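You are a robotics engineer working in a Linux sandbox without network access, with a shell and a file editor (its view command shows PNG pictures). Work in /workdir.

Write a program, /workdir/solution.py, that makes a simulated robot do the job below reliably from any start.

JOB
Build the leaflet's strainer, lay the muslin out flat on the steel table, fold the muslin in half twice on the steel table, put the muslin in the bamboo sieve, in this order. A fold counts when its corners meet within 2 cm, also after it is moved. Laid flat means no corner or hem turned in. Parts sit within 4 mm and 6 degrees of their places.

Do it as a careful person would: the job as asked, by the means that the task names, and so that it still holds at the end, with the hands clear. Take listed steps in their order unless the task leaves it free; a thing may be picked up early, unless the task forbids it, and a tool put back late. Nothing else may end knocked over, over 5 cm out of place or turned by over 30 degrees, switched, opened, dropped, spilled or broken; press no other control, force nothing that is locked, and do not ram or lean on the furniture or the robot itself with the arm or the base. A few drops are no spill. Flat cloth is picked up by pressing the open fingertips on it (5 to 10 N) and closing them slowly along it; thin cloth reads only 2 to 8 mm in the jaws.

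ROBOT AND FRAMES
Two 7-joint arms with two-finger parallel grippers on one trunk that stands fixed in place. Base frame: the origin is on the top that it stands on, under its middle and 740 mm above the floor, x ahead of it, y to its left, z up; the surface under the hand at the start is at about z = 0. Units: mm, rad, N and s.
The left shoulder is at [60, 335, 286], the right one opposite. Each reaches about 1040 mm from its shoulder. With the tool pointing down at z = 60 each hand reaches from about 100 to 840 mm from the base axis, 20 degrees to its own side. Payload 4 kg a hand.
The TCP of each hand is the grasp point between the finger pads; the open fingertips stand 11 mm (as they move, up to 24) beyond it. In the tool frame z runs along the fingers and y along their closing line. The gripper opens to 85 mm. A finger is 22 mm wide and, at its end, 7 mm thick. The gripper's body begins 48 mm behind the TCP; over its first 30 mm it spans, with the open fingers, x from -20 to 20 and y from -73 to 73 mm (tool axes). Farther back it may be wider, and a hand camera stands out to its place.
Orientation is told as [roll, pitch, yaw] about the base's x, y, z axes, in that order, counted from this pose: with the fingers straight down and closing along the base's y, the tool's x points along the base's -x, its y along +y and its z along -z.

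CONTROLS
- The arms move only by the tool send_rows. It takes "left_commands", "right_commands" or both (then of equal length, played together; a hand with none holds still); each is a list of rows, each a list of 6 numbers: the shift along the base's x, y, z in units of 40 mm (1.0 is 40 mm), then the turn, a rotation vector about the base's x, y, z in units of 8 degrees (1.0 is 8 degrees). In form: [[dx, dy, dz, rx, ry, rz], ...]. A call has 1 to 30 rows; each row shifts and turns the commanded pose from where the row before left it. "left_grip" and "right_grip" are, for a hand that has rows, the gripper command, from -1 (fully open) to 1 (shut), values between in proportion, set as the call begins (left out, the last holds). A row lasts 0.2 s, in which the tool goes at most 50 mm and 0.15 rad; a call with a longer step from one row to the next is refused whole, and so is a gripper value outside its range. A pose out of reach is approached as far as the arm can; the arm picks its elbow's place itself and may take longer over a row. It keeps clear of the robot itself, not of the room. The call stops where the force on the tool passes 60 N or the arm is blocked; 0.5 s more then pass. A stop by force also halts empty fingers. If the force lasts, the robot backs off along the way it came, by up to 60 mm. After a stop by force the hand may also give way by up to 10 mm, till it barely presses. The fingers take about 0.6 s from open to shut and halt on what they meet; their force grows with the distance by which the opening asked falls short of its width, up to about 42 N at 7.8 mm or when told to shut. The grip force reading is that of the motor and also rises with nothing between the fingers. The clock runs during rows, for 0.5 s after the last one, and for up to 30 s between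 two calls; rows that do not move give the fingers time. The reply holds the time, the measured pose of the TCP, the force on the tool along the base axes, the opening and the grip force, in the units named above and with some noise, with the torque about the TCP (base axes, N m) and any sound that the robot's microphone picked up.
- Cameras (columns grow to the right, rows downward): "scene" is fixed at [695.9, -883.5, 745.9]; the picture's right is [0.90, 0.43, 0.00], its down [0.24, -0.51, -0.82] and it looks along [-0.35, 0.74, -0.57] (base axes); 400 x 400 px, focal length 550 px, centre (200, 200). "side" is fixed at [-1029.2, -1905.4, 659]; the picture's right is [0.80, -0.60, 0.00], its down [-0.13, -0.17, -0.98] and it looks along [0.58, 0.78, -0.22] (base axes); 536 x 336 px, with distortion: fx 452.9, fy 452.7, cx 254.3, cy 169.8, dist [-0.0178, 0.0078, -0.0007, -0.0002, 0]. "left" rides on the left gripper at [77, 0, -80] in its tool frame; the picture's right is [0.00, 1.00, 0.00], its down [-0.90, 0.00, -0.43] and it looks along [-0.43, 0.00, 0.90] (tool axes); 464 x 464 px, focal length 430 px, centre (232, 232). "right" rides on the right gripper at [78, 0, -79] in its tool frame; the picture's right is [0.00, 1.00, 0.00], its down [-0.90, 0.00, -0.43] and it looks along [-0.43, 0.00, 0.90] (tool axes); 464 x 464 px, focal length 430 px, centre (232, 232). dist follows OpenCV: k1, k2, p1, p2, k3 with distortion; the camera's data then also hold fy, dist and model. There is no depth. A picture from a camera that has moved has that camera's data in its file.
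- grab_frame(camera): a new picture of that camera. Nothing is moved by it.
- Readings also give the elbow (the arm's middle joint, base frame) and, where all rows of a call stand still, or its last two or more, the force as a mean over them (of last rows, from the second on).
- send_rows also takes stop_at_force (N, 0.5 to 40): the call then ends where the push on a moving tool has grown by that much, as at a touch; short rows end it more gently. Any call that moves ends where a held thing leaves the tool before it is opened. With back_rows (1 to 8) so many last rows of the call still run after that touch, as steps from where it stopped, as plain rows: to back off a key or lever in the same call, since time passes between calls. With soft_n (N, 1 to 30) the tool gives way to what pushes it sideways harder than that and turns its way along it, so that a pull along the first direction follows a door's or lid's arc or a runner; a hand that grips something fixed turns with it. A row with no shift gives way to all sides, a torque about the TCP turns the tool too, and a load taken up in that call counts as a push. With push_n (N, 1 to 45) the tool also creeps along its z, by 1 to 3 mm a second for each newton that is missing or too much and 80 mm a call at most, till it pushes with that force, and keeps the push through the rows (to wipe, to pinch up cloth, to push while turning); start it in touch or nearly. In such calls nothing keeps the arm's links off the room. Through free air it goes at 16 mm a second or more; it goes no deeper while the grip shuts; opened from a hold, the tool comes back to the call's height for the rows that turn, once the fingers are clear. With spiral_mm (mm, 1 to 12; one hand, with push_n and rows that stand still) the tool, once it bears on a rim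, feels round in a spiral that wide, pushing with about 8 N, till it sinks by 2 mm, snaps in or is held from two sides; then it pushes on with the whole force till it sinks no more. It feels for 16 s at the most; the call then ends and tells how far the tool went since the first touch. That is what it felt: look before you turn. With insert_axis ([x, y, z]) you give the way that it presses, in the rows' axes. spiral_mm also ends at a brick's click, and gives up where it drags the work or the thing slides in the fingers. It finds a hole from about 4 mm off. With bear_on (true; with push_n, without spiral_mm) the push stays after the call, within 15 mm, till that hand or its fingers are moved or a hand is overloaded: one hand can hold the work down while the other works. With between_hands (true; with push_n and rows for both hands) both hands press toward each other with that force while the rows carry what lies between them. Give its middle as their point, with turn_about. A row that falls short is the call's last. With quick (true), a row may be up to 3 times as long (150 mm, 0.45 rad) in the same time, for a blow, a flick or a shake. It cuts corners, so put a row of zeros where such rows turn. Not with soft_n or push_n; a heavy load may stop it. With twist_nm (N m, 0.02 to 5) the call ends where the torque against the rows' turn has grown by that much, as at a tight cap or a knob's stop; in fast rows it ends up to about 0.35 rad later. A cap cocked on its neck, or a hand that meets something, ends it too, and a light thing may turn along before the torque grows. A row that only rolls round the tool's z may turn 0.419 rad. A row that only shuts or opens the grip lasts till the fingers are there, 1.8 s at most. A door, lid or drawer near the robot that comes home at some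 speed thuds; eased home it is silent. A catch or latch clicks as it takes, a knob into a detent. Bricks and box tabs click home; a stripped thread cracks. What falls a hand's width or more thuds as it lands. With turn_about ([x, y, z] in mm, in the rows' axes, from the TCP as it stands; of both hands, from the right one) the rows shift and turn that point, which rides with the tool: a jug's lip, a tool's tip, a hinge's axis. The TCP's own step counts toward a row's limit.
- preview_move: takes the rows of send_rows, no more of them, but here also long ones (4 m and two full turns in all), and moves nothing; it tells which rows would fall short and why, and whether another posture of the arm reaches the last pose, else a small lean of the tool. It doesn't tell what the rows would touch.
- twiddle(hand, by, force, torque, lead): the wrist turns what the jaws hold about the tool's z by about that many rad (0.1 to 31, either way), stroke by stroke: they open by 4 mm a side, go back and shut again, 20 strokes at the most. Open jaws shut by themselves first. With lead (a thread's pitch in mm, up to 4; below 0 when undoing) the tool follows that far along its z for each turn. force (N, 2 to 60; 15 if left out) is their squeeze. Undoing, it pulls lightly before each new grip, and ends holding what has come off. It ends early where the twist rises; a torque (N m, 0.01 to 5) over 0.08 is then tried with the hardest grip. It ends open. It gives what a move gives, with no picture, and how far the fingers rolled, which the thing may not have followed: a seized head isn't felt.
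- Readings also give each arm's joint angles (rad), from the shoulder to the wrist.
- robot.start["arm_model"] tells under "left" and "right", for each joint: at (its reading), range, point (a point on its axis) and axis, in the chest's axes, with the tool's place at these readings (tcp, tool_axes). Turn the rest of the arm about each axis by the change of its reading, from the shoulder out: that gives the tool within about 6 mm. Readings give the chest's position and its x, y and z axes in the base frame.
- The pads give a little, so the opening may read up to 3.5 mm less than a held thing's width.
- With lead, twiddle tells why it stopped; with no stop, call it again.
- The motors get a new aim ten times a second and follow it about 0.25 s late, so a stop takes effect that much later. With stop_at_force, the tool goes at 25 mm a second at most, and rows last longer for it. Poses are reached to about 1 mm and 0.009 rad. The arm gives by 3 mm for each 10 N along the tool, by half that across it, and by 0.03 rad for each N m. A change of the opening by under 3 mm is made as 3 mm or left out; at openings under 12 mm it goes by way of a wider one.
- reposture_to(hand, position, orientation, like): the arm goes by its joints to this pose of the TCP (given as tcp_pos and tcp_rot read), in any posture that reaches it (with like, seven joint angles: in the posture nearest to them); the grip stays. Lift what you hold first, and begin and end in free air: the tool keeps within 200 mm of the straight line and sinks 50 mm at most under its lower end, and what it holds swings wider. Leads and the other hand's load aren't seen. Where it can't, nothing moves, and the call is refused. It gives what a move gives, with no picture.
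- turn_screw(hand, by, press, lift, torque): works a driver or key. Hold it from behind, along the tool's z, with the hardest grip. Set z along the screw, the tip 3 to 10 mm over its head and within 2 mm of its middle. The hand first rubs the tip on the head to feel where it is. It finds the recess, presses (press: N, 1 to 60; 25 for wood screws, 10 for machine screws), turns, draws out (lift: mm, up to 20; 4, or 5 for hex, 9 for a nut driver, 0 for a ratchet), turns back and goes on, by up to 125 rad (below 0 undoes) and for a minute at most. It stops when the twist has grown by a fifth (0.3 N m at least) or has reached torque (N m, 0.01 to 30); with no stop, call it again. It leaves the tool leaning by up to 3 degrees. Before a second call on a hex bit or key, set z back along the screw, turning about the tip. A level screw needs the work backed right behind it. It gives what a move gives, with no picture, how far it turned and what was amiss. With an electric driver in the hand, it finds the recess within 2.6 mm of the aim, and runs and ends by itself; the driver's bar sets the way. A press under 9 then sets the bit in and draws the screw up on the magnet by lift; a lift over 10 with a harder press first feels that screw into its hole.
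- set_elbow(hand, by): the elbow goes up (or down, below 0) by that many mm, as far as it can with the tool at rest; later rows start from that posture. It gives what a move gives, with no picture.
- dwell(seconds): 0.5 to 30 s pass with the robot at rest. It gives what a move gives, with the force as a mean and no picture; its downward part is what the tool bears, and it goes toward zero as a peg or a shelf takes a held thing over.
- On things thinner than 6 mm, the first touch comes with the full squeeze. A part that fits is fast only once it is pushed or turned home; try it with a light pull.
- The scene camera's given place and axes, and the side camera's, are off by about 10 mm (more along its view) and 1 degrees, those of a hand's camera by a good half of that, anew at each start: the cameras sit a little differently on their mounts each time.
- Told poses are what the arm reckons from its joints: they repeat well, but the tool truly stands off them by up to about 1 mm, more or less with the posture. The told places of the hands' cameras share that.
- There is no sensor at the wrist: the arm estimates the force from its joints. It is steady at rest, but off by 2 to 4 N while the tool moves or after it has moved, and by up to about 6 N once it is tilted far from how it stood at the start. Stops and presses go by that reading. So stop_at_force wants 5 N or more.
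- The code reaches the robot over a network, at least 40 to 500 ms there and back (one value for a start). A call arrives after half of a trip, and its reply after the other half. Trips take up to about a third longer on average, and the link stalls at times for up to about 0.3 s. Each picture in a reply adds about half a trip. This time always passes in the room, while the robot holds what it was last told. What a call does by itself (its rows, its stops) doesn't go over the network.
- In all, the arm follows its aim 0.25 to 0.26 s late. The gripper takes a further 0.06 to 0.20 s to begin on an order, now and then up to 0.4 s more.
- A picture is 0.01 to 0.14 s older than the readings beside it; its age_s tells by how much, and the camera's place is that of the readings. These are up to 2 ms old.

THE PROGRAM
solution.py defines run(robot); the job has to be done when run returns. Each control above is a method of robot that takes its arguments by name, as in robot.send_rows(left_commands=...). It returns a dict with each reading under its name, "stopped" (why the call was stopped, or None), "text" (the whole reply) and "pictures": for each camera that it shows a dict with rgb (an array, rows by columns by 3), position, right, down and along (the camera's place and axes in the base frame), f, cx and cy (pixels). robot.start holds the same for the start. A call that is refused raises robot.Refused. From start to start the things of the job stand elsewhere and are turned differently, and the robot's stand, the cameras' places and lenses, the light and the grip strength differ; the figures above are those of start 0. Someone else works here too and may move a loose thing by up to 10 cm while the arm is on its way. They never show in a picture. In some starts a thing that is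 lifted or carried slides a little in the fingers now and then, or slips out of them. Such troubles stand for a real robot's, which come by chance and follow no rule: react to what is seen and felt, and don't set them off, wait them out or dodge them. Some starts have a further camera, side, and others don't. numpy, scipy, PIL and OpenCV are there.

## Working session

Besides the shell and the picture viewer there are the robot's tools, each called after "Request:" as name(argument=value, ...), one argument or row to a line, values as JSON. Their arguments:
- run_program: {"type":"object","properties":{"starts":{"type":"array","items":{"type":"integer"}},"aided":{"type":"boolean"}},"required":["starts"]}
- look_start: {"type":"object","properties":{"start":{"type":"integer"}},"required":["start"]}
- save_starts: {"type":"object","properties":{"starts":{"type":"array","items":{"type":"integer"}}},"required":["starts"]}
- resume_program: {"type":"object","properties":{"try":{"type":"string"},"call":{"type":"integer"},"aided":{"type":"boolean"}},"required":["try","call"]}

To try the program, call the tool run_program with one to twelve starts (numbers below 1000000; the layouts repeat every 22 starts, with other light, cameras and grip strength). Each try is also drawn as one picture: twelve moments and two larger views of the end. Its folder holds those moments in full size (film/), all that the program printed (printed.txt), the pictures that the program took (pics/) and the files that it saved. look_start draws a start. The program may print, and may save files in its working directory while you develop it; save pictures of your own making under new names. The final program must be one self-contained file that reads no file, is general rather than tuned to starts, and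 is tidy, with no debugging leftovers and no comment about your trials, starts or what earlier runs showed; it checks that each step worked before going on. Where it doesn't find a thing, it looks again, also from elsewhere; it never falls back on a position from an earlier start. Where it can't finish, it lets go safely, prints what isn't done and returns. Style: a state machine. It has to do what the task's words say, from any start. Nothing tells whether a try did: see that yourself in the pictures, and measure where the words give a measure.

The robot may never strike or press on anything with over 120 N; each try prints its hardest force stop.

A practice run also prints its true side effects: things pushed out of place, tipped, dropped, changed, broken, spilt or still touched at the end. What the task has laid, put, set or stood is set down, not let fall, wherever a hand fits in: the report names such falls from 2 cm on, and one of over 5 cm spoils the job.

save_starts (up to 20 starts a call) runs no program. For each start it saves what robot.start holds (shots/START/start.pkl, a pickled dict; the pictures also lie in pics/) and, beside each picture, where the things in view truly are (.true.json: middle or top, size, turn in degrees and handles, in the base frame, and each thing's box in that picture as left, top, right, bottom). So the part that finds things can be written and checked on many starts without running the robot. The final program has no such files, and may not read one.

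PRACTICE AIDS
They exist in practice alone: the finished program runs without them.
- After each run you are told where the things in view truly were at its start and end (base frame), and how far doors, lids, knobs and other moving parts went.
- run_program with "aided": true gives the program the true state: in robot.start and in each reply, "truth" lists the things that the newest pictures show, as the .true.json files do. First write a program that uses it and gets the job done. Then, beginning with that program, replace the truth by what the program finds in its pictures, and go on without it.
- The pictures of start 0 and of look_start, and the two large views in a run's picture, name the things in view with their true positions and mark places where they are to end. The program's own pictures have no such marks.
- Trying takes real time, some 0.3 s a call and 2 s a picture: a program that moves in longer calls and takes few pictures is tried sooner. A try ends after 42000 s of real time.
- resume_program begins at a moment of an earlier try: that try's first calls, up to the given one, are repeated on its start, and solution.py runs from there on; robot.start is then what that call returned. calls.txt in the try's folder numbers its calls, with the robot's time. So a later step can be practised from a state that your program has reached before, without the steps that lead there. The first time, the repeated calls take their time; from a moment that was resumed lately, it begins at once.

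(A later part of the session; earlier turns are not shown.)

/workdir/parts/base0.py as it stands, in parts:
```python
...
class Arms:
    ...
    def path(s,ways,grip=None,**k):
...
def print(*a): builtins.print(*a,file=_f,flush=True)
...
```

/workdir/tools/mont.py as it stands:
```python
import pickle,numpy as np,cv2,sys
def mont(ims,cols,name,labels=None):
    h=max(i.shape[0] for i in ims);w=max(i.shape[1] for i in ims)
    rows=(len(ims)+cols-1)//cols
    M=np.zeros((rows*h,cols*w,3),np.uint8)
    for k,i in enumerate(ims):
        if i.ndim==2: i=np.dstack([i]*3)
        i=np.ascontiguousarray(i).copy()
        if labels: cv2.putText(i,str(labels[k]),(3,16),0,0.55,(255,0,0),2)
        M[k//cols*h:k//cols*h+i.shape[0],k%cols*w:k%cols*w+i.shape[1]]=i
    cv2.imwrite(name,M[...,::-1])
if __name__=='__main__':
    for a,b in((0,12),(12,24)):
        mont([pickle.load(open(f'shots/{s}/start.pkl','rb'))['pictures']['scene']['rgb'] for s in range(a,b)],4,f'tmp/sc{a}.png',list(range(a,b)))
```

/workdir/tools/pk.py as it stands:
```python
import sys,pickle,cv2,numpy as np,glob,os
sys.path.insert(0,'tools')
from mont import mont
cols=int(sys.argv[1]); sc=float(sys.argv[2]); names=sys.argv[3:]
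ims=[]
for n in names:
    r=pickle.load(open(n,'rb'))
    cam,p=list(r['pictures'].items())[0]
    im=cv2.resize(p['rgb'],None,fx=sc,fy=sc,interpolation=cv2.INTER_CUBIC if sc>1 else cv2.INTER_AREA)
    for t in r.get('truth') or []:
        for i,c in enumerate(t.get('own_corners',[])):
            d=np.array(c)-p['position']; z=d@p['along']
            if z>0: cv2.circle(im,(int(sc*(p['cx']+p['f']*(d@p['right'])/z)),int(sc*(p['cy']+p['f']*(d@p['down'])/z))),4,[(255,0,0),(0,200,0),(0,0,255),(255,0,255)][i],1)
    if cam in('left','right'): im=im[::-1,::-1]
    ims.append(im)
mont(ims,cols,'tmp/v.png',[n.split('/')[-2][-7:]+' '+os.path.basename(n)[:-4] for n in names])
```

View /workdir/tmp/v.png

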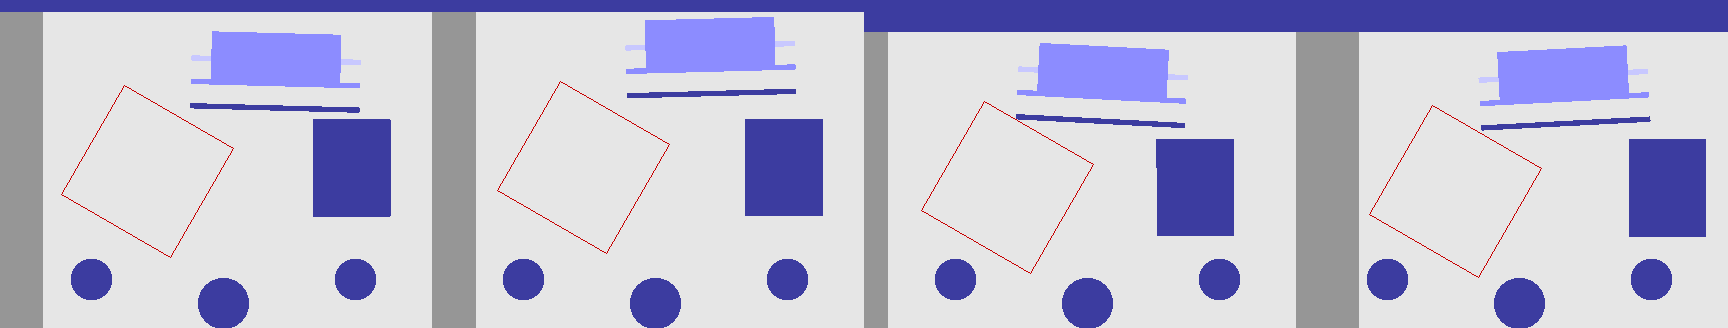

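```bash
cd /workdir && grep -n "V\['one'\]\|V\['S'\]" tmp/src_048/*.py | cut -c1-220; python3 tools/fs.py 048 | grep -E "==|FO|ST" | sed -E 's/(== .{28}).*/\1/' | cut -c1-200
```

```text
tmp/src_048/65_muslin.py:327:            if self.folds and V['one']:
tmp/src_048/65_muslin.py:347:        if self.folds == 2 and V['S'] == 0:
tmp/src_048/65_muslin.py:359:        corners = (min if V['S'] else max)((np.roll(self.outline.box, k, axis=0) for k in range(4)),
tmp/src_048/65_muslin.py:362:        if V['S'] != 1:
== 048_start83 on 1 one 70 S 0 
 201 FO0 |b l2(-7,23,1)r3(-3,29,18) w1.8,1.8 |u l1(20,31,1)l2(16,32,19)r0(27,40,1)r3(12,18,2) |s l1(20,32,1)l2(25,32,13)r0(28,41,1)r3(16,21,2) L0.49[13,23]
 228 FO1 |b l1(-7,68,1)l2(-8,73,13) w2.4 |u l0(31,77,1)l1(13,68,20)l2(33,70,18)l3(13,68,2) |s l0(30,77,1)l1(12,65,21)l2(32,70,18)l3(12,69,1) w2.4 |c l0(32,76,1)l1(14,65,7)l2(36,72,1)l3(16,63,1) L0.25[
 258 ST |b w2.8 END 5,12,17,17,20,21
== 048_start84 on 1 one 40 S 0 
 378 FO0 |b l0(-5,28,6)r1(8,17,24) w1.5,1.5 |u l0(17,15,20)l3(16,35,14)r1(18,29,6)r2(18,26,6) |s l0(25,23,11)l3(15,37,8)r1(21,30,4)r2(21,25,5) L0.49[4,18]
 405 FO1 |b r1(-3,36,4)r2(1,36,5) w2.0 |u r0(36,28,7)r1(15,33,25)r2(11,38,16)r3(48,16,6) |s r0(44,31,2)r1(32,34,22)r2(20,43,9)r3(56,20,1) w2.7 |c r0(43,38,2)r1(30,41,21)r2(7,50,6)r3(54,28,1)
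== 048_start85 on 1 one 40 S 2 
 208 FO0 |b r1(1,23,18)l2(-6,35,1) w1.5,1.5 |u r0(24,32,7)r1(15,28,4)l2(21,31,11)l3(23,34,12) |s r0(25,33,8)r1(17,31,3)l2(19,32,11)l3(21,35,11) L0.49[4,10]
 235 FO1 |b l0(-6,44,8)l1(-3,36,3) w2.9 |u l0(21,39,24)l1(23,29,21)l2(25,40,12)l3(27,43,12) |s l0(24,47,9)l1(28,32,11)l2(23,42,9)l3(26,45,9) L0.24[3,4,6,10,13,16]
 257 ST |b r0(-27,50,9)r1(-31,35,11)r2(-27,44,9)r3(-29,48,9) w2.9 END 14,21,109,119,128,137
== 048_start86 on 1 one 70 S 1 
 182 FO0 |b r0(1,29,7)l3(2,30,1) w2.8,1.6 |u r0(13,28,19)r1(30,24,2)l2(27,25,1)l3(0,25,17) |s r0(12,32,12)r1(28,25,2)l2(42,30,2)l3(22,28,16) L0.48[20,24]
 212 FO1 |b r0(-7,63,12)r1(1,78,2) w2.0 |u r0(39,62,25)r1(-20,73,32)r2(30,71,3)r3(26,52,16) |s r0(40,65,9)r1(-8,68,41)r2(30,70,3)r3(27,54,9) L0.24[13,16,17,50,54,58]
 234 ST !muslin is out of reach SH L0.24
 251 ST |b r0(-31,13,9)r1(18,13,40)r2(-21,18,3)r3(-19,2,9) w2.8,4.0 END 59,69,125,133,142,161
== 048_start87 on 1 one 40 S 2 
 196 FO0 |b r1(-3,26,10)l2(-3,31,9) w2.0,1.5 |u r0(27,28,8)r1(19,17,7)l2(9,26,5)l3(22,30,5) |s r0(28,28,7)r1(22,20,3)l2(14,25,4)l3(21,30,1) L0.49[10,11]
 225 FO1 |b r2(15,34,4)r3(9,41,1) w0.0 !ot between the fingers L0.49[9,11]
 238 FO1 |b r2(4,33,3)r3(0,41,1) w2.0 |u r0(34,42,8)r1(25,37,3)r2(18,30,18)r3(-11,21,30) |s r0(34,41,8)r1(25,36,3)r2(18,27,18)r3(16,30,24) L0.25[7,11,19,23,24,26]
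 260 ST |b l0(-27,49,8)l1(-19,43,3)l2(-12,33,18)l3(-10,36,24) w3.2
== 048_start88 on 1 one 70 S 1 
 323 FO0 |b r0(-2,23,2)l3(-13,31,7) w1.5,1.5 |u r0(10,26,2)r1(19,21,1)l2(45,33,3)l3(13,22,32) |s r0(10,28,2)r1(20,22,1)l2(46,35,3)l3(38,30,8) L0.49[10,11]
 350 FO1 |b l2(-9,69,3)l3(-3,62,8) w1.9 |u l0(29,63,1)l1(22,72,1)l2(6,59,22)l3(23,49,4) |s l0(27,62,2)l1(20,70,1)l2(8,57,22)l3(22,51,7) L0.25[11,12,20,22,28,28]
 372 ST |b l0(-38,8,2)l1(-31,17,1)l2(-19,4,22)l3(-33,-2,7) w3.4,1.9 END 19,94,154,159,206,209
== 048_start90 on 1 one 40 S 0 
 178 FO0 |b l1(-1,30,14)r2(-9,26,5) w1.1,1.5 |u l0(39,21,1)l1(27,25,2)r2(15,22,6)r3(21,30,10) |s l0(39,18,1)l1(27,25,1)r2(16,25,5)r3(21,31,8) L0.49[9,13]
 205 FO1 |b l0(1,45,1)l1(-5,33,1) w2.0 |u l0(7,32,23)l1(17,27,17)l2(41,29,6)l3(46,33,8) |s l0(8,37,17)l1(24,26,16)l2(40,30,6)l3(45,33,8) w2.9 |c l0(8,38,12)l1(18,31,15)l2(40,32,4)l3(46,35,5) L0.26[6,1
 236 ST |b w2.4 END 15,24,26,44,48,66
== 048_start91 on 1 one 40 S 0 
 218 FO0 |b l0(-3,33,1)r1(-4,28,1) w1.6,1.6 |u l0(19,33,14)l3(15,30,3)r1(17,14,19)r2(28,28,1) |s l0(18,33,15)l3(11,26,1)r1(17,19,19)r2(29,34,1) L0.48[17,26]
 245 FO1 |b r0(-4,38,15)r3(2,31,1) w7.2 |u r0(15,31,15)r1(16,33,16)r2(27,40,1) |s r0(19,32,14)r1(19,35,16)r2(31,42,1) w3.6 |c r0(15,35,6)r1(25,40,8)r2(26,44,1) L0.33[9,11,15]
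 276 ST !muslin is out of reach SH L0.33
 292 ST !muslin is out of reach SH L0.33
 306 ST !muslin is out of reach SH L0.33
 323 ST !muslin is out of reach SH
== 048_start92 on 1 one 70 S 1 
== 048_start93 on 1 one 70 S 1 
 170 FO0 |b l1(-18,22,2)r2(-4,26,2) w2.0,1.6 |u l0(45,15,5)l1(8,20,21)r2(7,24,5)r3(19,29,1) |s l0(45,13,5)l1(22,24,12)r2(8,23,5)r3(18,28,1) L0.51[12,26]
 197 FO1 |b l0(3,73,5)l1(-4,49,12) w1.6 |u l1(20,22,6)l2(26,63,5)l3(30,75,1) |s l1(40,17,2)l2(29,60,4)l3(34,71,1) L0.34[13,44,54,198,198]
 222 ST !muslin is out of reach SH L0.34
 238 ST !muslin is out of reach SH L0.34
 256 ST !muslin is out of reach SH L0.34
 271 ST !muslin is out of reach SH L0.34
 290 ST !muslin is out of reach SH L0.34
 305 ST !muslin is out of reach SH L0.34
 321 ST !muslin is out of reach SH L0.35
 336 ST !muslin is out of reach SH
== 048_start94 on 1 one 0 S 2 L
 330 FO0 |b r1(14,14,1)l0(-3,31,1) w1.6,1.6 |u r1(-0,18,14)r2(33,32,1)l0(5,28,18)l3(27,23,1) |s r1(13,18,19)r2(43,34,1)l0(5,30,13)l3(29,25,1) L0.48[27,38]
 357 FO1 |b r1(11,-2,19)r2(-7,26,1) w4.0,1.9 |u r0(46,4,16)r1(-3,-5,27)r3(36,28,1) !s now the measured one L0.25[6,27,29,192,198,198]
 387 ST |b l0(-34,28,4)l1(-30,24,5)l3(-20,51,0) w1.6
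== 048_start95 on 1 one 70 S 1 
 194 FO0 |b l3(4,21,15)r0(-2,29,6) w1.6,1.6 |u l2(33,27,8)l3(23,19,7)r0(14,28,15)r1(13,29,15) !s now the measured one L0.49[5,10]
 220 FO1 |b l0(-3,69,11)l1(-2,64,13) w2.8 |u l0(30,58,19)l1(-37,30,24)l2(27,79,3)l3(23,71,3) |s l0(30,63,20)l1(24,61,19)l2(26,78,3)l3(25,70,2) L0.25[6,8,19,20,23,23]
 243 ST |b l0(-31,7,20)l1(-24,6,19)l2(-26,23,3)l3(-26,14,2) w2.8,3.6 END 13,106,162,171,227,239 !ie wholly in the sieve !t in view on the table !t in view on the table !t in view on the table !t in vi
```

```bash
cd /workdir && for d in runs/05[02-9]* runs/060*; do echo $d $(grep -h "arc = " $d/solution.py | tail -1 | tr -d ' '); grep -E " rel " $d/log.txt | sed -E 's/^\[[^]]*\] rel //; s/\) /)/g' | tr '\n' '|' | cut -c1-700; echo; done
```

```text
runs/050_start103
b 0(-152,153,10)1(148,148,1)2(142,-155,1)3(-156,-148,1)[]|h 0(-30,150,40)1(-11,147,38)2(-6,-158,52)3(-6,-140,32)[19, 27]|d 0(-130,152,21)1(-134,142,11)2(-107,-164,17)3(-141,-145,1)[15, 42]|u 0(-130,152,21)1(-134,142,11)2(-108,-164,17)3(-141,-145,1)[15, 41]|b 0(-157,-63,21)1(-148,-67,11)2(159,-45,17)3(139,-78,1)[15, 41]|h 0(-27,-75,48)1(-13,-70,46)2(7,-29,31)3(19,-64,67)[15, 39, 48, 51, 52, 60]|d 0(-139,-64,13)1(-126,-65,5)2(-133,-22,1)3(-83,-59,2)[15, 44, 44, 44, 57, 62]|u 0(-136,-64,15)1(-124,-65,5)2(-131,-22,1)3(-81,-59,2)[16, 44, 44, 45, 57, 62]|b|

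runs/052_start103 arc=((0.04,24,0),(0.25,76,0),(0.48,100,0),(0.68,86,0),(0.88,48,5),(1,18,20))

runs/053_start103 arc=((0.04,24,0),(0.25,76,0),(0.48,100,0),(0.68,86,0),(0.88,48,5),(1,18,20))
b r2(-1,24,1)l1(-5,26,1)|u r2(2,24,21)r3(36,20,3)l0(28,26,10)l1(7,24,15)|wait4 r2(2,24,21)r3(36,20,3)l0(28,26,10)l1(7,24,15)|press20x2 r2(24,28,13)r3(42,20,4)l0(35,28,8)l1(23,25,16)|press20x28 r2(24,28,13)r3(42,20,4)l0(35,28,8)l1(23,25,15)|press44x4 r2(24,28,13)r3(41,21,4)l0(35,28,8)l1(24,25,15)|crimp0,0 [1.6, 1.6] r2(17,28,15)r3(42,20,4)l0(36,29,8)l1(18,25,14)|crimp0,20 [1.6, 1.6] r2(15,29,16)r3(42,20,4)l0(34,31,7)l1(20,27,13)|

runs/054_start103 arc=((0.04,24,0),(0.25,76,0),(0.48,100,0),(0.68,86,0),(0.88,48,5),(1,18,20))
b l0(-24,15,10)r3(-31,21,1)|u l0(-16,19,8)l1(33,22,1)r2(48,17,1)r3(-17,22,12)|wipe-32,22,6,15 l0(21,19,7)l1(68,22,1)r3(30,23,11)|b l0(-30,-23,7)l1(-27,23,1)|u l0(-8,-30,15)l2(52,21,1)|wipe-32,22,10,15 l0(-7,-29,15)l2(52,21,1)|

runs/055_start103 arc=((0.04,24,0),(0.25,76,0),(0.48,100,0),(0.68,86,0),(0.88,48,5),(1,18,20))
b r2(-1,24,1)l1(-4,26,1)|u r2(10,23,23)r3(44,20,1)l0(36,26,9)l1(11,26,14)|

runs/056_start103 arc=((0.04,24,0),(0.25,76,0),(0.48,100,0),(0.68,86,0),(0.88,48,5),(1,18,20))
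b r2(-1,24,1)l1(-5,26,1)|u r2(9,24,22)r3(45,20,1)l0(35,25,10)l1(11,25,15)|top r2(11,18,46)l1(5,14,46)|relaid r2(17,21,9)r3(10,13,1)l0(-1,18,2)l1(16,17,8)|b l0(-7,10,2)l1(-6,26,8)|u l0(-17,5,7)l1(-17,23,16)l2(44,23,8)l3(36,16,1)|top l0(-4,7,33)l1(-2,25,43)|relaid l0(-17,6,17)l1(39,28,12)l2(26,22,3)l3(15,14,1)|

runs/057_start103 arc=((0,0,0),(0.04,24,0.1),(0.25,76,0.35),(0.48,100,0.5),(0.68,86,0.65),(0.88,48,0.85),(0.99,18,1),(1,0,1))
b l0(-2,20,10)r3(-11,24,1)|j l0(-9,20,-0)r3(-6,22,-12)|u l0(11,23,12)r3(-6,13,19)|B l1(2,16,11)r2(2,16,15)|j l1(1,17,7)r2(0,17,7)|e l0(11,10,7)l1(0,15,16)r2(0,18,14)r3(-15,0,9)|u l0(21,11,11)l1(16,17,12)r2(9,18,9)r3(-21,-11,7)|B r2(-12,3,9)r3(16,-29,7)|j r2(-26,-7,7)r3(11,-24,-4)|e r0(16,-22,11)r1(19,-28,6)r2(14,-16,21)r3(2,-17,5)|u r0(20,-26,9)r1(22,-29,7)r2(43,-4,2)r3(8,-21,8)|

runs/058_start103 arc=((0,0,0),(0.04,24,0.1),(0.25,76,0.35),(0.48,100,0.5),(0.68,86,0.65),(0.88,48,0.85),(0.99,18,1),(1,0,1))
B r0(-7,-1,11)r1(-12,-7,12)|j r0(-41,-18,-26)r1(-37,-22,-20)|w2 r2(-2,2,6)r3(-31,-31,7)|w3 r2(-2,2,6)r3(-31,-31,8)|w4 r2(-2,2,4)r3(-30,-30,8)|w5 r2(-2,2,3)r3(-30,-31,8)|e r2(1,3,4)r3(-27,-31,7)|u r2(1,3,4)r3(-27,-31,7)|

runs/059_start103 arc=((0,0,0),(0.04,24,0.1),(0.25,76,0.35),(0.48,100,0.5),(0.68,86,0.65),(0.88,48,0.85),(0.99,18,1),(1,0,1))
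B r0(-7,-1,11)r1(-12,-7,12)|j r0(-12,-7,1)r1(-8,-7,7)|w3 r2(6,-7,7)r3(-26,-36,7)|w4 r2(6,-7,7)r3(-26,-36,7)|e r0(9,-3,11)r1(6,2,18)r2(7,14,1)r3(-22,-20,1)|u r0(3,-7,39)r1(34,-8,7)r2(5,14,2)r3(-22,-20,2)|

runs/060_start103 arc=((0,0,0),(0.04,24,0.1),(0.25,76,0.35),(0.48,100,0.5),(0.66,82,0.65),(0.84,42,0.9),(0.95,14,1),(1,0,1))
B l0(-7,-1,11)l1(-12,-7,12)|j l0(-9,-3,1)l1(-9,-3,6)|w3 l2(-0,1,3)l3(-29,-30,8)|w4 l2(6,-0,3)l3(-25,-30,8)|e l0(10,-3,21)l1(2,-1,23)l2(25,6,1)l3(-14,-21,1)|u l0(24,2,20)l1(36,5,2)l2(25,8,1)l3(-12,-21,2)|
```

```bash
cd /workdir && python3 - <<'E' > tmp/list
import glob,os
seen={}
for d in sorted(glob.glob('runs/0[45]*'),reverse=True):
    s=int(d.split('start')[1])
    if os.path.exists(d+'/p004.pkl') and 'SURVEY' in open(d+'/log.txt').read(200): seen.setdefault(s%22,d+'/p004.pkl')
print(*[seen[k] for k in sorted(seen)],glob.glob('runs/0*start47/p004.pkl')[-1],glob.glob('runs/0*start24/p004.pkl')[-1])
E
python3 tools/pk.py 8 0.4 $(cat tmp/list)
```

```text
(no output)
```

View /workdir/tmp/v.png

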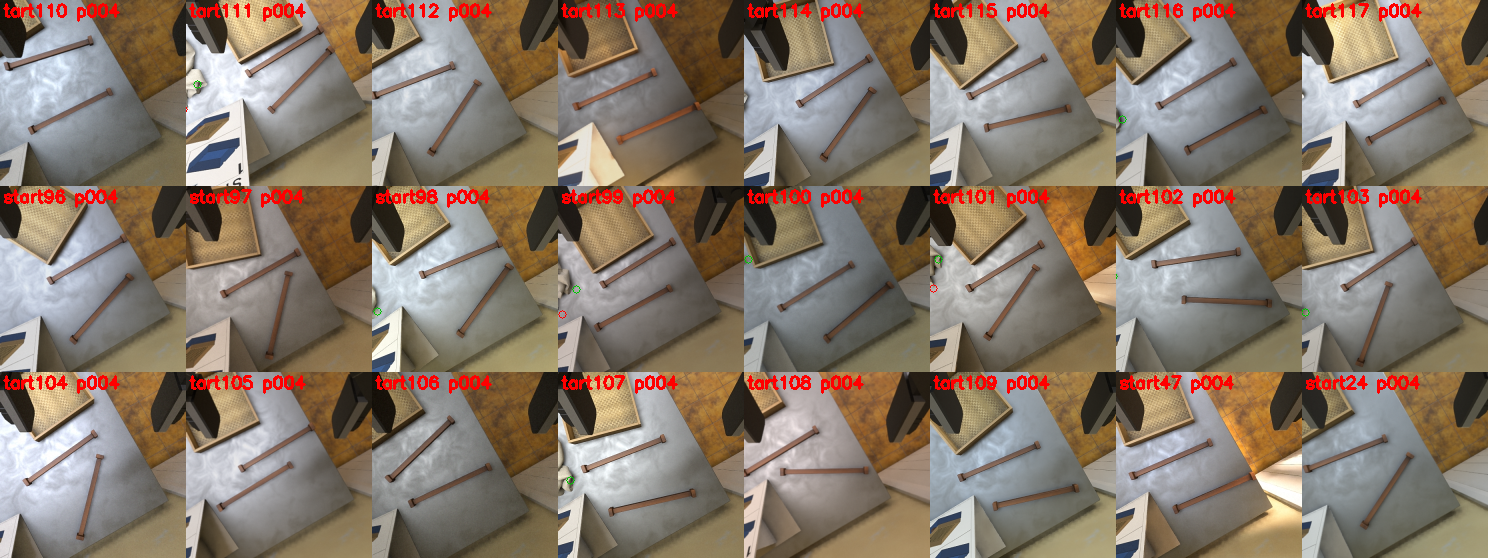

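View /workdir/start0/pics/000_scene.png

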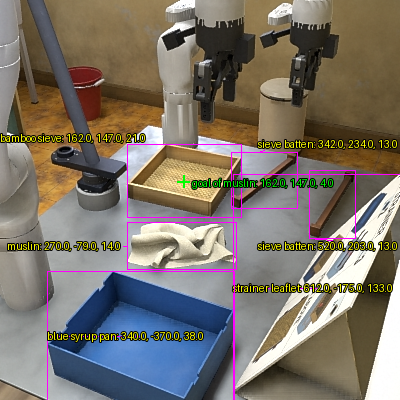

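```bash
cd /workdir && wc -l src/*.py && cat src/10_geometry.py src/20_vision.py
```

```text
  107 src/10_geometry.py
  320 src/20_vision.py
  135 src/30_outline.py
  343 src/40_motion.py
  303 src/50_strainer.py
  260 src/60_courses.py
  350 src/65_muslin.py
  138 src/70_job.py
   43 src/shim.py
 1999 total
"""Builds the strainer, spreads the muslin, folds it twice and lays it in the sieve.

Lengths are in mm and angles in degrees, in the base frame. A pose is an array
[x, y, z, yaw, pitch, roll]; for a thing, x, y, z is the middle of its underside.
"""
import copy
import itertools
import re
from collections import Counter
from contextlib import suppress
from dataclasses import dataclass, field
from enum import Enum
from functools import cached_property
from typing import Callable

import cv2
import numpy as np
from scipy.ndimage import gaussian_filter1d
from scipy.optimize import least_squares
from scipy.signal import find_peaks
from scipy.spatial.transform import Rotation

HANDS = ("left", "right")
OTHER = {"left": "right", "right": "left"}
SIDE = {"left": 1, "right": -1}
YAW, PITCH, ROLL = 3, 4, 5


class Setback(Exception):
    """A step did not work, but may be tried again."""


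# ---------------------------------------------------------------- geometry

def pose(x=0.0, y=0.0, z=0.0, yaw=0.0, pitch=0.0, roll=0.0):
    return np.array([x, y, z, yaw, pitch, roll], float)


def axes_of(p):
    """The rotation matrix of a pose."""
    (cy, cp, cr), (sy, sp, sr) = np.cos(np.radians(p[3:])), np.sin(np.radians(p[3:]))
    return np.array([[cy * cp, cy * sp * sr - sy * cr, cy * sp * cr + sy * sr],
                     [sy * cp, sy * sp * sr + cy * cr, sy * sp * cr - cy * sr],
                     [-sp, cp * sr, cp * cr]])


def to_base(p, points):
    return np.asarray(points, float) @ axes_of(p).T + p[:3]


def to_local(p, points):
    return (np.asarray(points, float) - p[:3]) @ axes_of(p)


def pose_from(place, axes, yaw_near):
    roll, pitch, yaw = Rotation.from_matrix(axes).as_euler("xyz", degrees=True)
    return pose(*place, yaw_near + wrap(yaw - yaw_near), pitch, roll)


def placed(frame, local):
    """A pose that is given in this frame, in the base frame."""
    return pose_from(to_base(frame, local[:3]), axes_of(frame) @ axes_of(local), frame[3] + local[3])


def seen_from(frame, p):
    """A pose that is given in the base frame, in this frame."""
    return pose_from(to_local(frame, p[:3]), axes_of(frame).T @ axes_of(p), p[3] - frame[3])


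def wrap(angle, period=360.0):
    return (angle + period / 2) % period - period / 2


def length(v):
    return np.linalg.norm(v, axis=-1)


def unit(v):
    v = np.asarray(v, float)
    return v / (length(v)[..., None] + 1e-9)


def heading(v):
    return np.degrees(np.arctan2(v[1], v[0]))


def direction(angle):
    return np.array([np.cos(np.radians(angle)), np.sin(np.radians(angle))])


def across(v):
    """A vector of the plane, turned a quarter to the left."""
    return np.stack([-v[..., 1], v[..., 0]], axis=-1)


def at_height(points, z):
    points = np.asarray(points, float)[..., :2]
    return np.concatenate([points, np.broadcast_to(z, points.shape[:-1])[..., None]], axis=-1)


def box_corners(box):
    return np.array(list(itertools.product(*box)), float)


def between(a, b, count):
    """So many evenly spaced poses after a, up to b."""
    return a + np.multiply.outer(np.arange(1, count + 1) / count, b - a)


# ---------------------------------------------------------------- pictures

@dataclass(frozen=True)
class Grid:
    """A map of the table top: rows run along x, columns along y."""
    low: tuple
    high: tuple
    cell: float

    @cached_property
    def points(self):
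        spans = [np.arange(a, b, self.cell) for a, b in zip(self.low, self.high)]
        return np.stack(np.meshgrid(*spans, indexing="ij"), axis=-1)

    def pixel(self, points):
        return ((np.asarray(points)[..., :2] - self.low) / self.cell)[..., ::-1]

    def place(self, pixels):
        return np.asarray(pixels)[..., ::-1] * self.cell + self.low


ROOM = Grid((-100, -620), (800, 700), 3.0)


def sample(image, pixels):
    """The image's values at an array (n, m, 2) of pixels, and 0 outside it."""
    pixels = np.clip(pixels, -1e4, 1e4).astype(np.float32)
    return cv2.remap(image.astype(np.float32), pixels[..., 0], pixels[..., 1], cv2.INTER_LINEAR)


class View:
    """A hand camera's picture, with that camera's mounting error and, once known, its colour cast."""

    def __init__(self, picture, hand, mount, cast=None):
        self.hand, self.mount, self.known_cast = hand, mount, cast
        self.rgb = np.asarray(picture["rgb"], np.float32)
        self.told_place = np.array(picture["position"], float)
        self.told_axes = np.array([picture["right"], picture["down"], picture["along"]], float).T
        self.focal, self.centre = picture["f"], np.array([picture["cx"], picture["cy"]]) - 0.5
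        self.clear = np.zeros(self.rgb.shape[:2], np.uint8)
        self.clear[2:-2, 2:-2] = 1

    def camera(self, mount=None):
        mount = self.mount if mount is None else mount
        return self.told_place + self.told_axes @ mount[:3], self.told_axes @ axes_of(mount)

    def project(self, points, mount=None):
        place, axes = self.camera(mount)
        local = (np.asarray(points) - place) @ axes
        return self.centre + self.focal * local[..., :2] / np.maximum(local[..., 2:], 1.0)

    def rays(self, pixels):
        return unit(at_height((np.asarray(pixels) - self.centre) / self.focal, 1.0) @ self.camera()[1].T)

    def hide(self, points):
        """Leaves out what a solid with these corners covers."""
        place, axes = self.camera()
        ahead = points[(points - place) @ axes[:, 2] > 15]
        if len(ahead) > 2:
            cv2.fillConvexPoly(self.clear, cv2.convexHull(self.project(ahead).astype(np.int32)), 0)

    def without(self, things):
        """A copy of the view that leaves these things out."""
        view = copy.copy(self)
        view.clear = self.clear.copy()
        for thing in things:
            for solid in thing.solids():
                view.hide(solid)
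        return view

    def from_above(self, image, grid, z):
        """The image laid on the plane at height z, and where on it the camera has a clear view."""
        pixels = self.project(at_height(grid.points, z))
        seen = sample(self.clear, pixels) > 0.99
        return sample(image, pixels) * seen, seen

    @cached_property
    def cast(self):
        """The steel's colour in this picture."""
        logs = np.log(cv2.GaussianBlur(self.rgb, (0, 0), 1.0) + 1)
        red, yellow = logs[..., 0] - logs[..., 1], logs[..., 1] - logs[..., 2]
        grey = (self.clear > 0) & (logs[..., 1] > 4) & (self.rgb.max(axis=2) < 245)
        counts, reds, yellows = np.histogram2d(red[grey], yellow[grey], 50, [(-0.2, 0.14), (-0.26, 0.14)])
        i, j = np.unravel_index(cv2.GaussianBlur(counts, (0, 0), 2).argmax(), counts.shape)
        return np.exp([reds[i:i + 2].mean(), 0, -yellows[j:j + 2].mean()])

    @cached_property
    def balanced(self):
        """The picture, coloured so that the steel is grey."""
        return self.rgb / np.float32(self.cast if self.known_cast is None else self.known_cast)

    @cached_property
    def tint(self):
        """How much redder and how much yellower each pixel is than the steel."""
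        r, g, b = cv2.split(np.log(cv2.GaussianBlur(self.balanced, (0, 0), 0.8) + 8))
        return r - g, g - b

    @cached_property
    def warmth(self):
        """Red against blue, little changed by shade."""
        r, _, b = cv2.split(cv2.GaussianBlur(self.balanced, (0, 0), 0.6))
        return (r - b) / (r + b + 250)


def finger_boxes(opening):
    """The room that the two fingers take, in the hand's frame."""
    return [((-15, 15), ((opening / 2 - 3) * side, (opening / 2 + thickness) * side), (opening / 7 + low, 45))
            for side in (-1, 1) for thickness, low in ((20, -27), (45, 0))]


# ---------------------------------------------------------------- rigid parts

@dataclass(frozen=True)
class Shape:
    name: str
    boxes: tuple               # each as its spans along x, y and z
    period: float              # the turn after which it looks the same
    warm: int = 1              # 1 where it is redder than the steel, -1 where it is bluer
    coloured: Callable = None  # tells from a pixel's tint whether it may be of this part
    bevel: float = 0.0

    @cached_property
    def size(self):
        return np.ptp(np.vstack([box_corners(box) for box in self.boxes]), axis=0)


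def batten(bar_y, bar_z, half_width, height, bevel=1.6):
    """A bar with a block at each end."""
    blocks = [(x, (-half_width, half_width), (0.5, height)) for x in ((121, 133.5), (-133.5, -121))]
    return Shape("batten", (((-121, 121), bar_y, bar_z), *blocks), 180, 1,
                 lambda red, yellow: (red > 0.2) & (yellow < red + 0.06), bevel)


PAN = Shape("pan", (((-120, 120), (-95, 95), (0, 75)),), 180, -1,
            lambda red, yellow: red + yellow < -0.35)
SIEVE = Shape("sieve", (((-108, 108), (-108, 108), (0, 42)),), 90, 1,
              lambda red, yellow: (red > 0.08) & (red < 0.4) & (yellow > 0.27) & (yellow > red))
BATTEN = batten((-7.5, 7.5), (0.5, 17), 11.5, 25)
BATTEN_ON_ITS_SIDE = batten((-12.5, 4.5), (4, 19), 12.5, 23)  # with its underside towards -y
BATTEN_OVERTURNED = batten((-7.5, 7.5), (8, 25), 11.5, 25)
BATTEN_ASLANT = batten((-10, 10), (2, 22), 14, 26, 9)          # half rolled over in a notch
LEAFLET = Shape("leaflet", (((0, 8), (-210, 210), (0, 297)), ((0, 165), (-160, 160), (90, 200))), 360)
LEAFLET_LEAN, LEAFLET_DEPTH = 26, 200

ON_A_TOP = pose(300, 300, 0.01, 60, 0.01, 0.01)     # how far a fit may change each part of a pose
ANYHOW = pose(30, 30, 10, 15, 5, 0.01)
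MOUNT_PLAY = pose(6, 6, 8, 0.7, 0.7, 0.7)
AIM_PLAY = pose(0.01, 0.01, 0.01, 0.01, 0.2, 0.2)


@dataclass(eq=False)
class Thing:
    shape: Shape
    pose: np.ndarray
    play: np.ndarray = field(default_factory=ON_A_TOP.copy)
    seen: float = 0.0   # how much of its outline was in view: 1 is once round
    match: float = 0.0  # the share of that which lay on an edge in the picture

    @property
    def found(self):
        return self.seen > 0.45 and self.match > 0.52

    def solids(self, margin=0.0):
        return [to_base(self.pose, box_corners(np.array(box) + [-margin, margin])) for box in self.shape.boxes]


def outline_points(thing, view):
    """Points of the thing's silhouette in its own frame, and their outward normals in the picture."""
    cuts = np.multiply.outer(1 - np.eye(3), [1, -1]) * thing.shape.bevel
    corners = [np.unique(np.vstack([box_corners(box + cut) for cut in cuts]), axis=0) for box in thing.shape.boxes]
    pixels = [view.project(to_base(thing.pose, c)).astype(np.float32) for c in corners]
    hulls = [cv2.convexHull(p, returnPoints=False)[:, 0] for p in pixels]
    points, normals = [], []
    for k, hull in enumerate(hulls):
        others = [pixels[j][hulls[j]] for j in range(len(hulls)) if j != k]
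        for a, b in zip(hull, np.roll(hull, -1)):
            edge = corners[k][b] - corners[k][a]
            count = int(min(length(edge) / 3, length(pixels[k][b] - pixels[k][a]) / 2.5))
            along = corners[k][a] + np.outer((np.arange(count) + 1) / (count + 1), edge)
            normal = -across(unit(pixels[k][b] - pixels[k][a]))
            for point, pixel in zip(along, view.project(to_base(thing.pose, along))):
                if all(cv2.pointPolygonTest(other, tuple(pixel), True) < -2 for other in others):
                    points.append(point)
                    normals.append(normal)
    return np.reshape(points, (-1, 3)), np.reshape(normals, (-1, 2))


def find_edges(thing, view, reach):
    """Pairs the silhouette's points with the colour edges found within `reach` pixels of them."""
    points, normals = outline_points(thing, view)
    if not len(points):
        return points, normals, normals, 0.0, 0.0
    steps = np.arange(-reach - 1, reach + 1.01, 0.25)
    places = to_base(thing.pose, points)
    pixels = view.project(places)
    strides = normals * np.maximum(1, 330 / length(places - view.told_place))[:, None]
    lines = pixels[:, None] + steps[:, None] * strides[:, None]
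    visible = sample(view.clear, lines).min(axis=1) > 0.99
    profile = sample(view.warmth, lines) * thing.shape.warm
    drop = profile[:, :-8] - profile[:, 8:]
    peak = (drop * (1 - 0.4 * np.abs(steps[4:-4]) / reach)).argmax(axis=1)
    height = drop[np.arange(len(drop)), peak]
    near = np.abs(np.arange(drop.shape[1]) - peak[:, None]) <= 8
    weights = np.maximum(drop - 0.5 * height[:, None], 0) * near + 1e-12
    offsets = weights @ steps[4:-4] / weights.sum(axis=1)
    good = visible & (height > 0.014)
    found = pixels + offsets[:, None] * strides
    return points[good], normals[good], found[good], visible.mean(), (good & (np.abs(offsets) < 1.6)).mean()


def fit(things, views, reaches=(14, 7, 4, 3), mount_play=None):
    """Moves the things, and the cameras' mounts if they have play, till the outlines fit the pictures."""
    mounts = {id(view.mount): view.mount for view in views if mount_play is not None}
    unknowns = [thing.pose for thing in things] + list(mounts.values())
    first = np.array(unknowns)
    play = np.array([thing.play for thing in things] + [mount_play for _ in mounts])

    def misfit(change, edges, reach):
        values = first + change.reshape(-1, 6) * play
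        mount_of = dict(zip(mounts, values[len(things):]))
        errors = np.concatenate([
            ((view.project(to_base(values[k], points), mount_of.get(id(view.mount))) - found) * normals).sum(axis=1)
            for k, view, (points, normals, found, _, _) in edges])
        return np.concatenate([errors / (1 + (4 * errors / reach) ** 2) ** 0.35, 2 * change])

    for reach in reaches:
        edges = [(k, view, find_edges(thing, view, reach)) for k, thing in enumerate(things) for view in views]
        change = least_squares(misfit, ((unknowns - first) / play).ravel(), args=(edges, reach),
                               x_scale="jac", max_nfev=12).x
        for unknown, value in zip(unknowns, first + change.reshape(-1, 6) * play):
            unknown[:] = value
    for thing in things:
        seen, hit = np.sum([find_edges(thing, view, 3)[3:] for view in views], axis=0)
        thing.seen, thing.match = seen, hit / (seen + 1e-9)


def candidates(shape, views, z=0.0, count=3):
    """The likeliest places, by colour and size, of a part that stands at height z."""
    votes, seen = np.zeros((2,) + ROOM.points.shape[:2], np.float32)
    for view in views:
        colour, clear = view.from_above(shape.coloured(*view.tint), ROOM, z + shape.boxes[0][2][1])
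        votes += (2 * colour - 1) * clear
        seen += clear
    votes /= np.maximum(seen, 1)
    half = np.array([shape.size[0], np.ptp(shape.boxes[0][1])]) / 2
    offsets = Grid((-180, -180), (181, 181), ROOM.cell).points
    yaws, scores = np.arange(0, shape.period, 3.0), []
    for yaw in yaws:
        beyond = (np.abs(offsets @ axes_of(pose(yaw=yaw))[:2, :2]) - half).max(axis=-1)
        inside, rim = (beyond < 0) & (beyond > -30), (beyond > 5) & (beyond < 20)
        scores.append(cv2.filter2D(votes, -1, (inside / inside.sum() - rim / rim.sum()) / 2,
                                   borderType=cv2.BORDER_CONSTANT))
    best, turn, things = np.max(scores, axis=0), np.argmax(scores, axis=0), []
    while len(things) < count and best.max() > 0.35:
        cell = np.unravel_index(best.argmax(), best.shape)
        things.append(Thing(shape, pose(*ROOM.points[cell], z, yaws[turn[cell]])))
        local = to_local(things[-1].pose, at_height(ROOM.points, z))[..., :2]
        best[(np.abs(local) < half * [1.5, 1] + 14).all(axis=-1)] = 0
    return things


def find(shape, views, z=0.0, play=ON_A_TOP):
    """All parts of this shape that the views show standing at height z."""
    things = []
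    for thing in candidates(shape, views, z):
        thing.play = play
        fit([thing], views)
        if thing.found and all(length((thing.pose - other.pose)[:2]) > 15 for other in things):
            things.append(thing)
    return things


# ---------------------------------------------------------------- the room

def pale(red, yellow):
    return (np.abs(red) < 0.12) & (np.abs(yellow) < 0.22)


# Rows across the leaflet's lower drawings: how far up its face, from where to where, and the colour.
LEAFLET_PRINT = (
    (10, -200, 200, pale), (22, -148, -52, SIEVE.coloured), (25, 110, 200, pale), (44, 85, 148, PAN.coloured),
    (70, -205, -162, pale), (70, -148, -52, SIEVE.coloured), (70, -40, 30, pale), (70, 70, 135, SIEVE.coloured),
    (90, 42, 162, SIEVE.coloured), (90, 170, 205, pale), (114, -148, -52, SIEVE.coloured),
    (114, 65, 130, SIEVE.coloured), (134, 10, 200, pale))


def mapped(views, coloured, z=0.0):
    """For each place at height z, the share of the views of it that show this colour."""
    maps = [view.from_above(coloured(*view.tint), ROOM, z) for view in views]
    return sum(colour for colour, _ in maps) / np.maximum(sum(np.float32(seen) for _, seen in maps), 1)


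def find_leaflet(views):
    """The leaflet, by its drawings."""
    maps = [mapped(views, coloured, up * np.cos(np.radians(LEAFLET_LEAN))) for up, _, _, coloured in LEAFLET_PRINT]
    offsets = Grid((-240, -240), (241, 241), ROOM.cell)
    best, leaflet = 0.7 * len(maps), None
    for yaw in np.arange(-30, 30.1, 1.5):
        face, score = pose(yaw=yaw, pitch=LEAFLET_LEAN), 0.0
        for colour, (up, start, end, _) in zip(maps, LEAFLET_PRINT):
            a, b = np.round(offsets.pixel(to_base(face, [[0, start, up], [0, end, up]]))).astype(int)
            row = cv2.line(np.zeros(offsets.points.shape[:2], np.float32), a, b, 1.0)
            score = score + cv2.filter2D(colour, -1, row / row.sum(), borderType=cv2.BORDER_CONSTANT)
        score = cv2.GaussianBlur(score, (0, 0), 1)
        if score.max() > best:
            face[:2] = ROOM.points[np.unravel_index(score.argmax(), score.shape)]
            best, leaflet = score.max(), Thing(LEAFLET, face)
    return leaflet


def find_table(views, leaflet):
    """The steel top's far edge (x), and its right and its left edge (y). It mirrors the wall, but reaches past the leaflet."""
    for view in views:
        view.hide(leaflet.solids(8)[0])
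    steel = mapped(views, lambda red, yellow: (np.abs(red) < 0.07) & (np.abs(yellow) < 0.24)) > 0.4
    steel = cv2.morphologyEx(steel.astype(np.uint8), cv2.MORPH_OPEN, np.ones((6, 6), np.uint8))
    xs, ys = ROOM.points[steel.sum(axis=1) > 25, 0, 0], ROOM.points[0, steel.sum(axis=0) > 70, 1]
    return (max(*xs, leaflet.pose[0] + LEAFLET_DEPTH), ys.min(), ys.max()) if len(xs) and len(ys) else None
```

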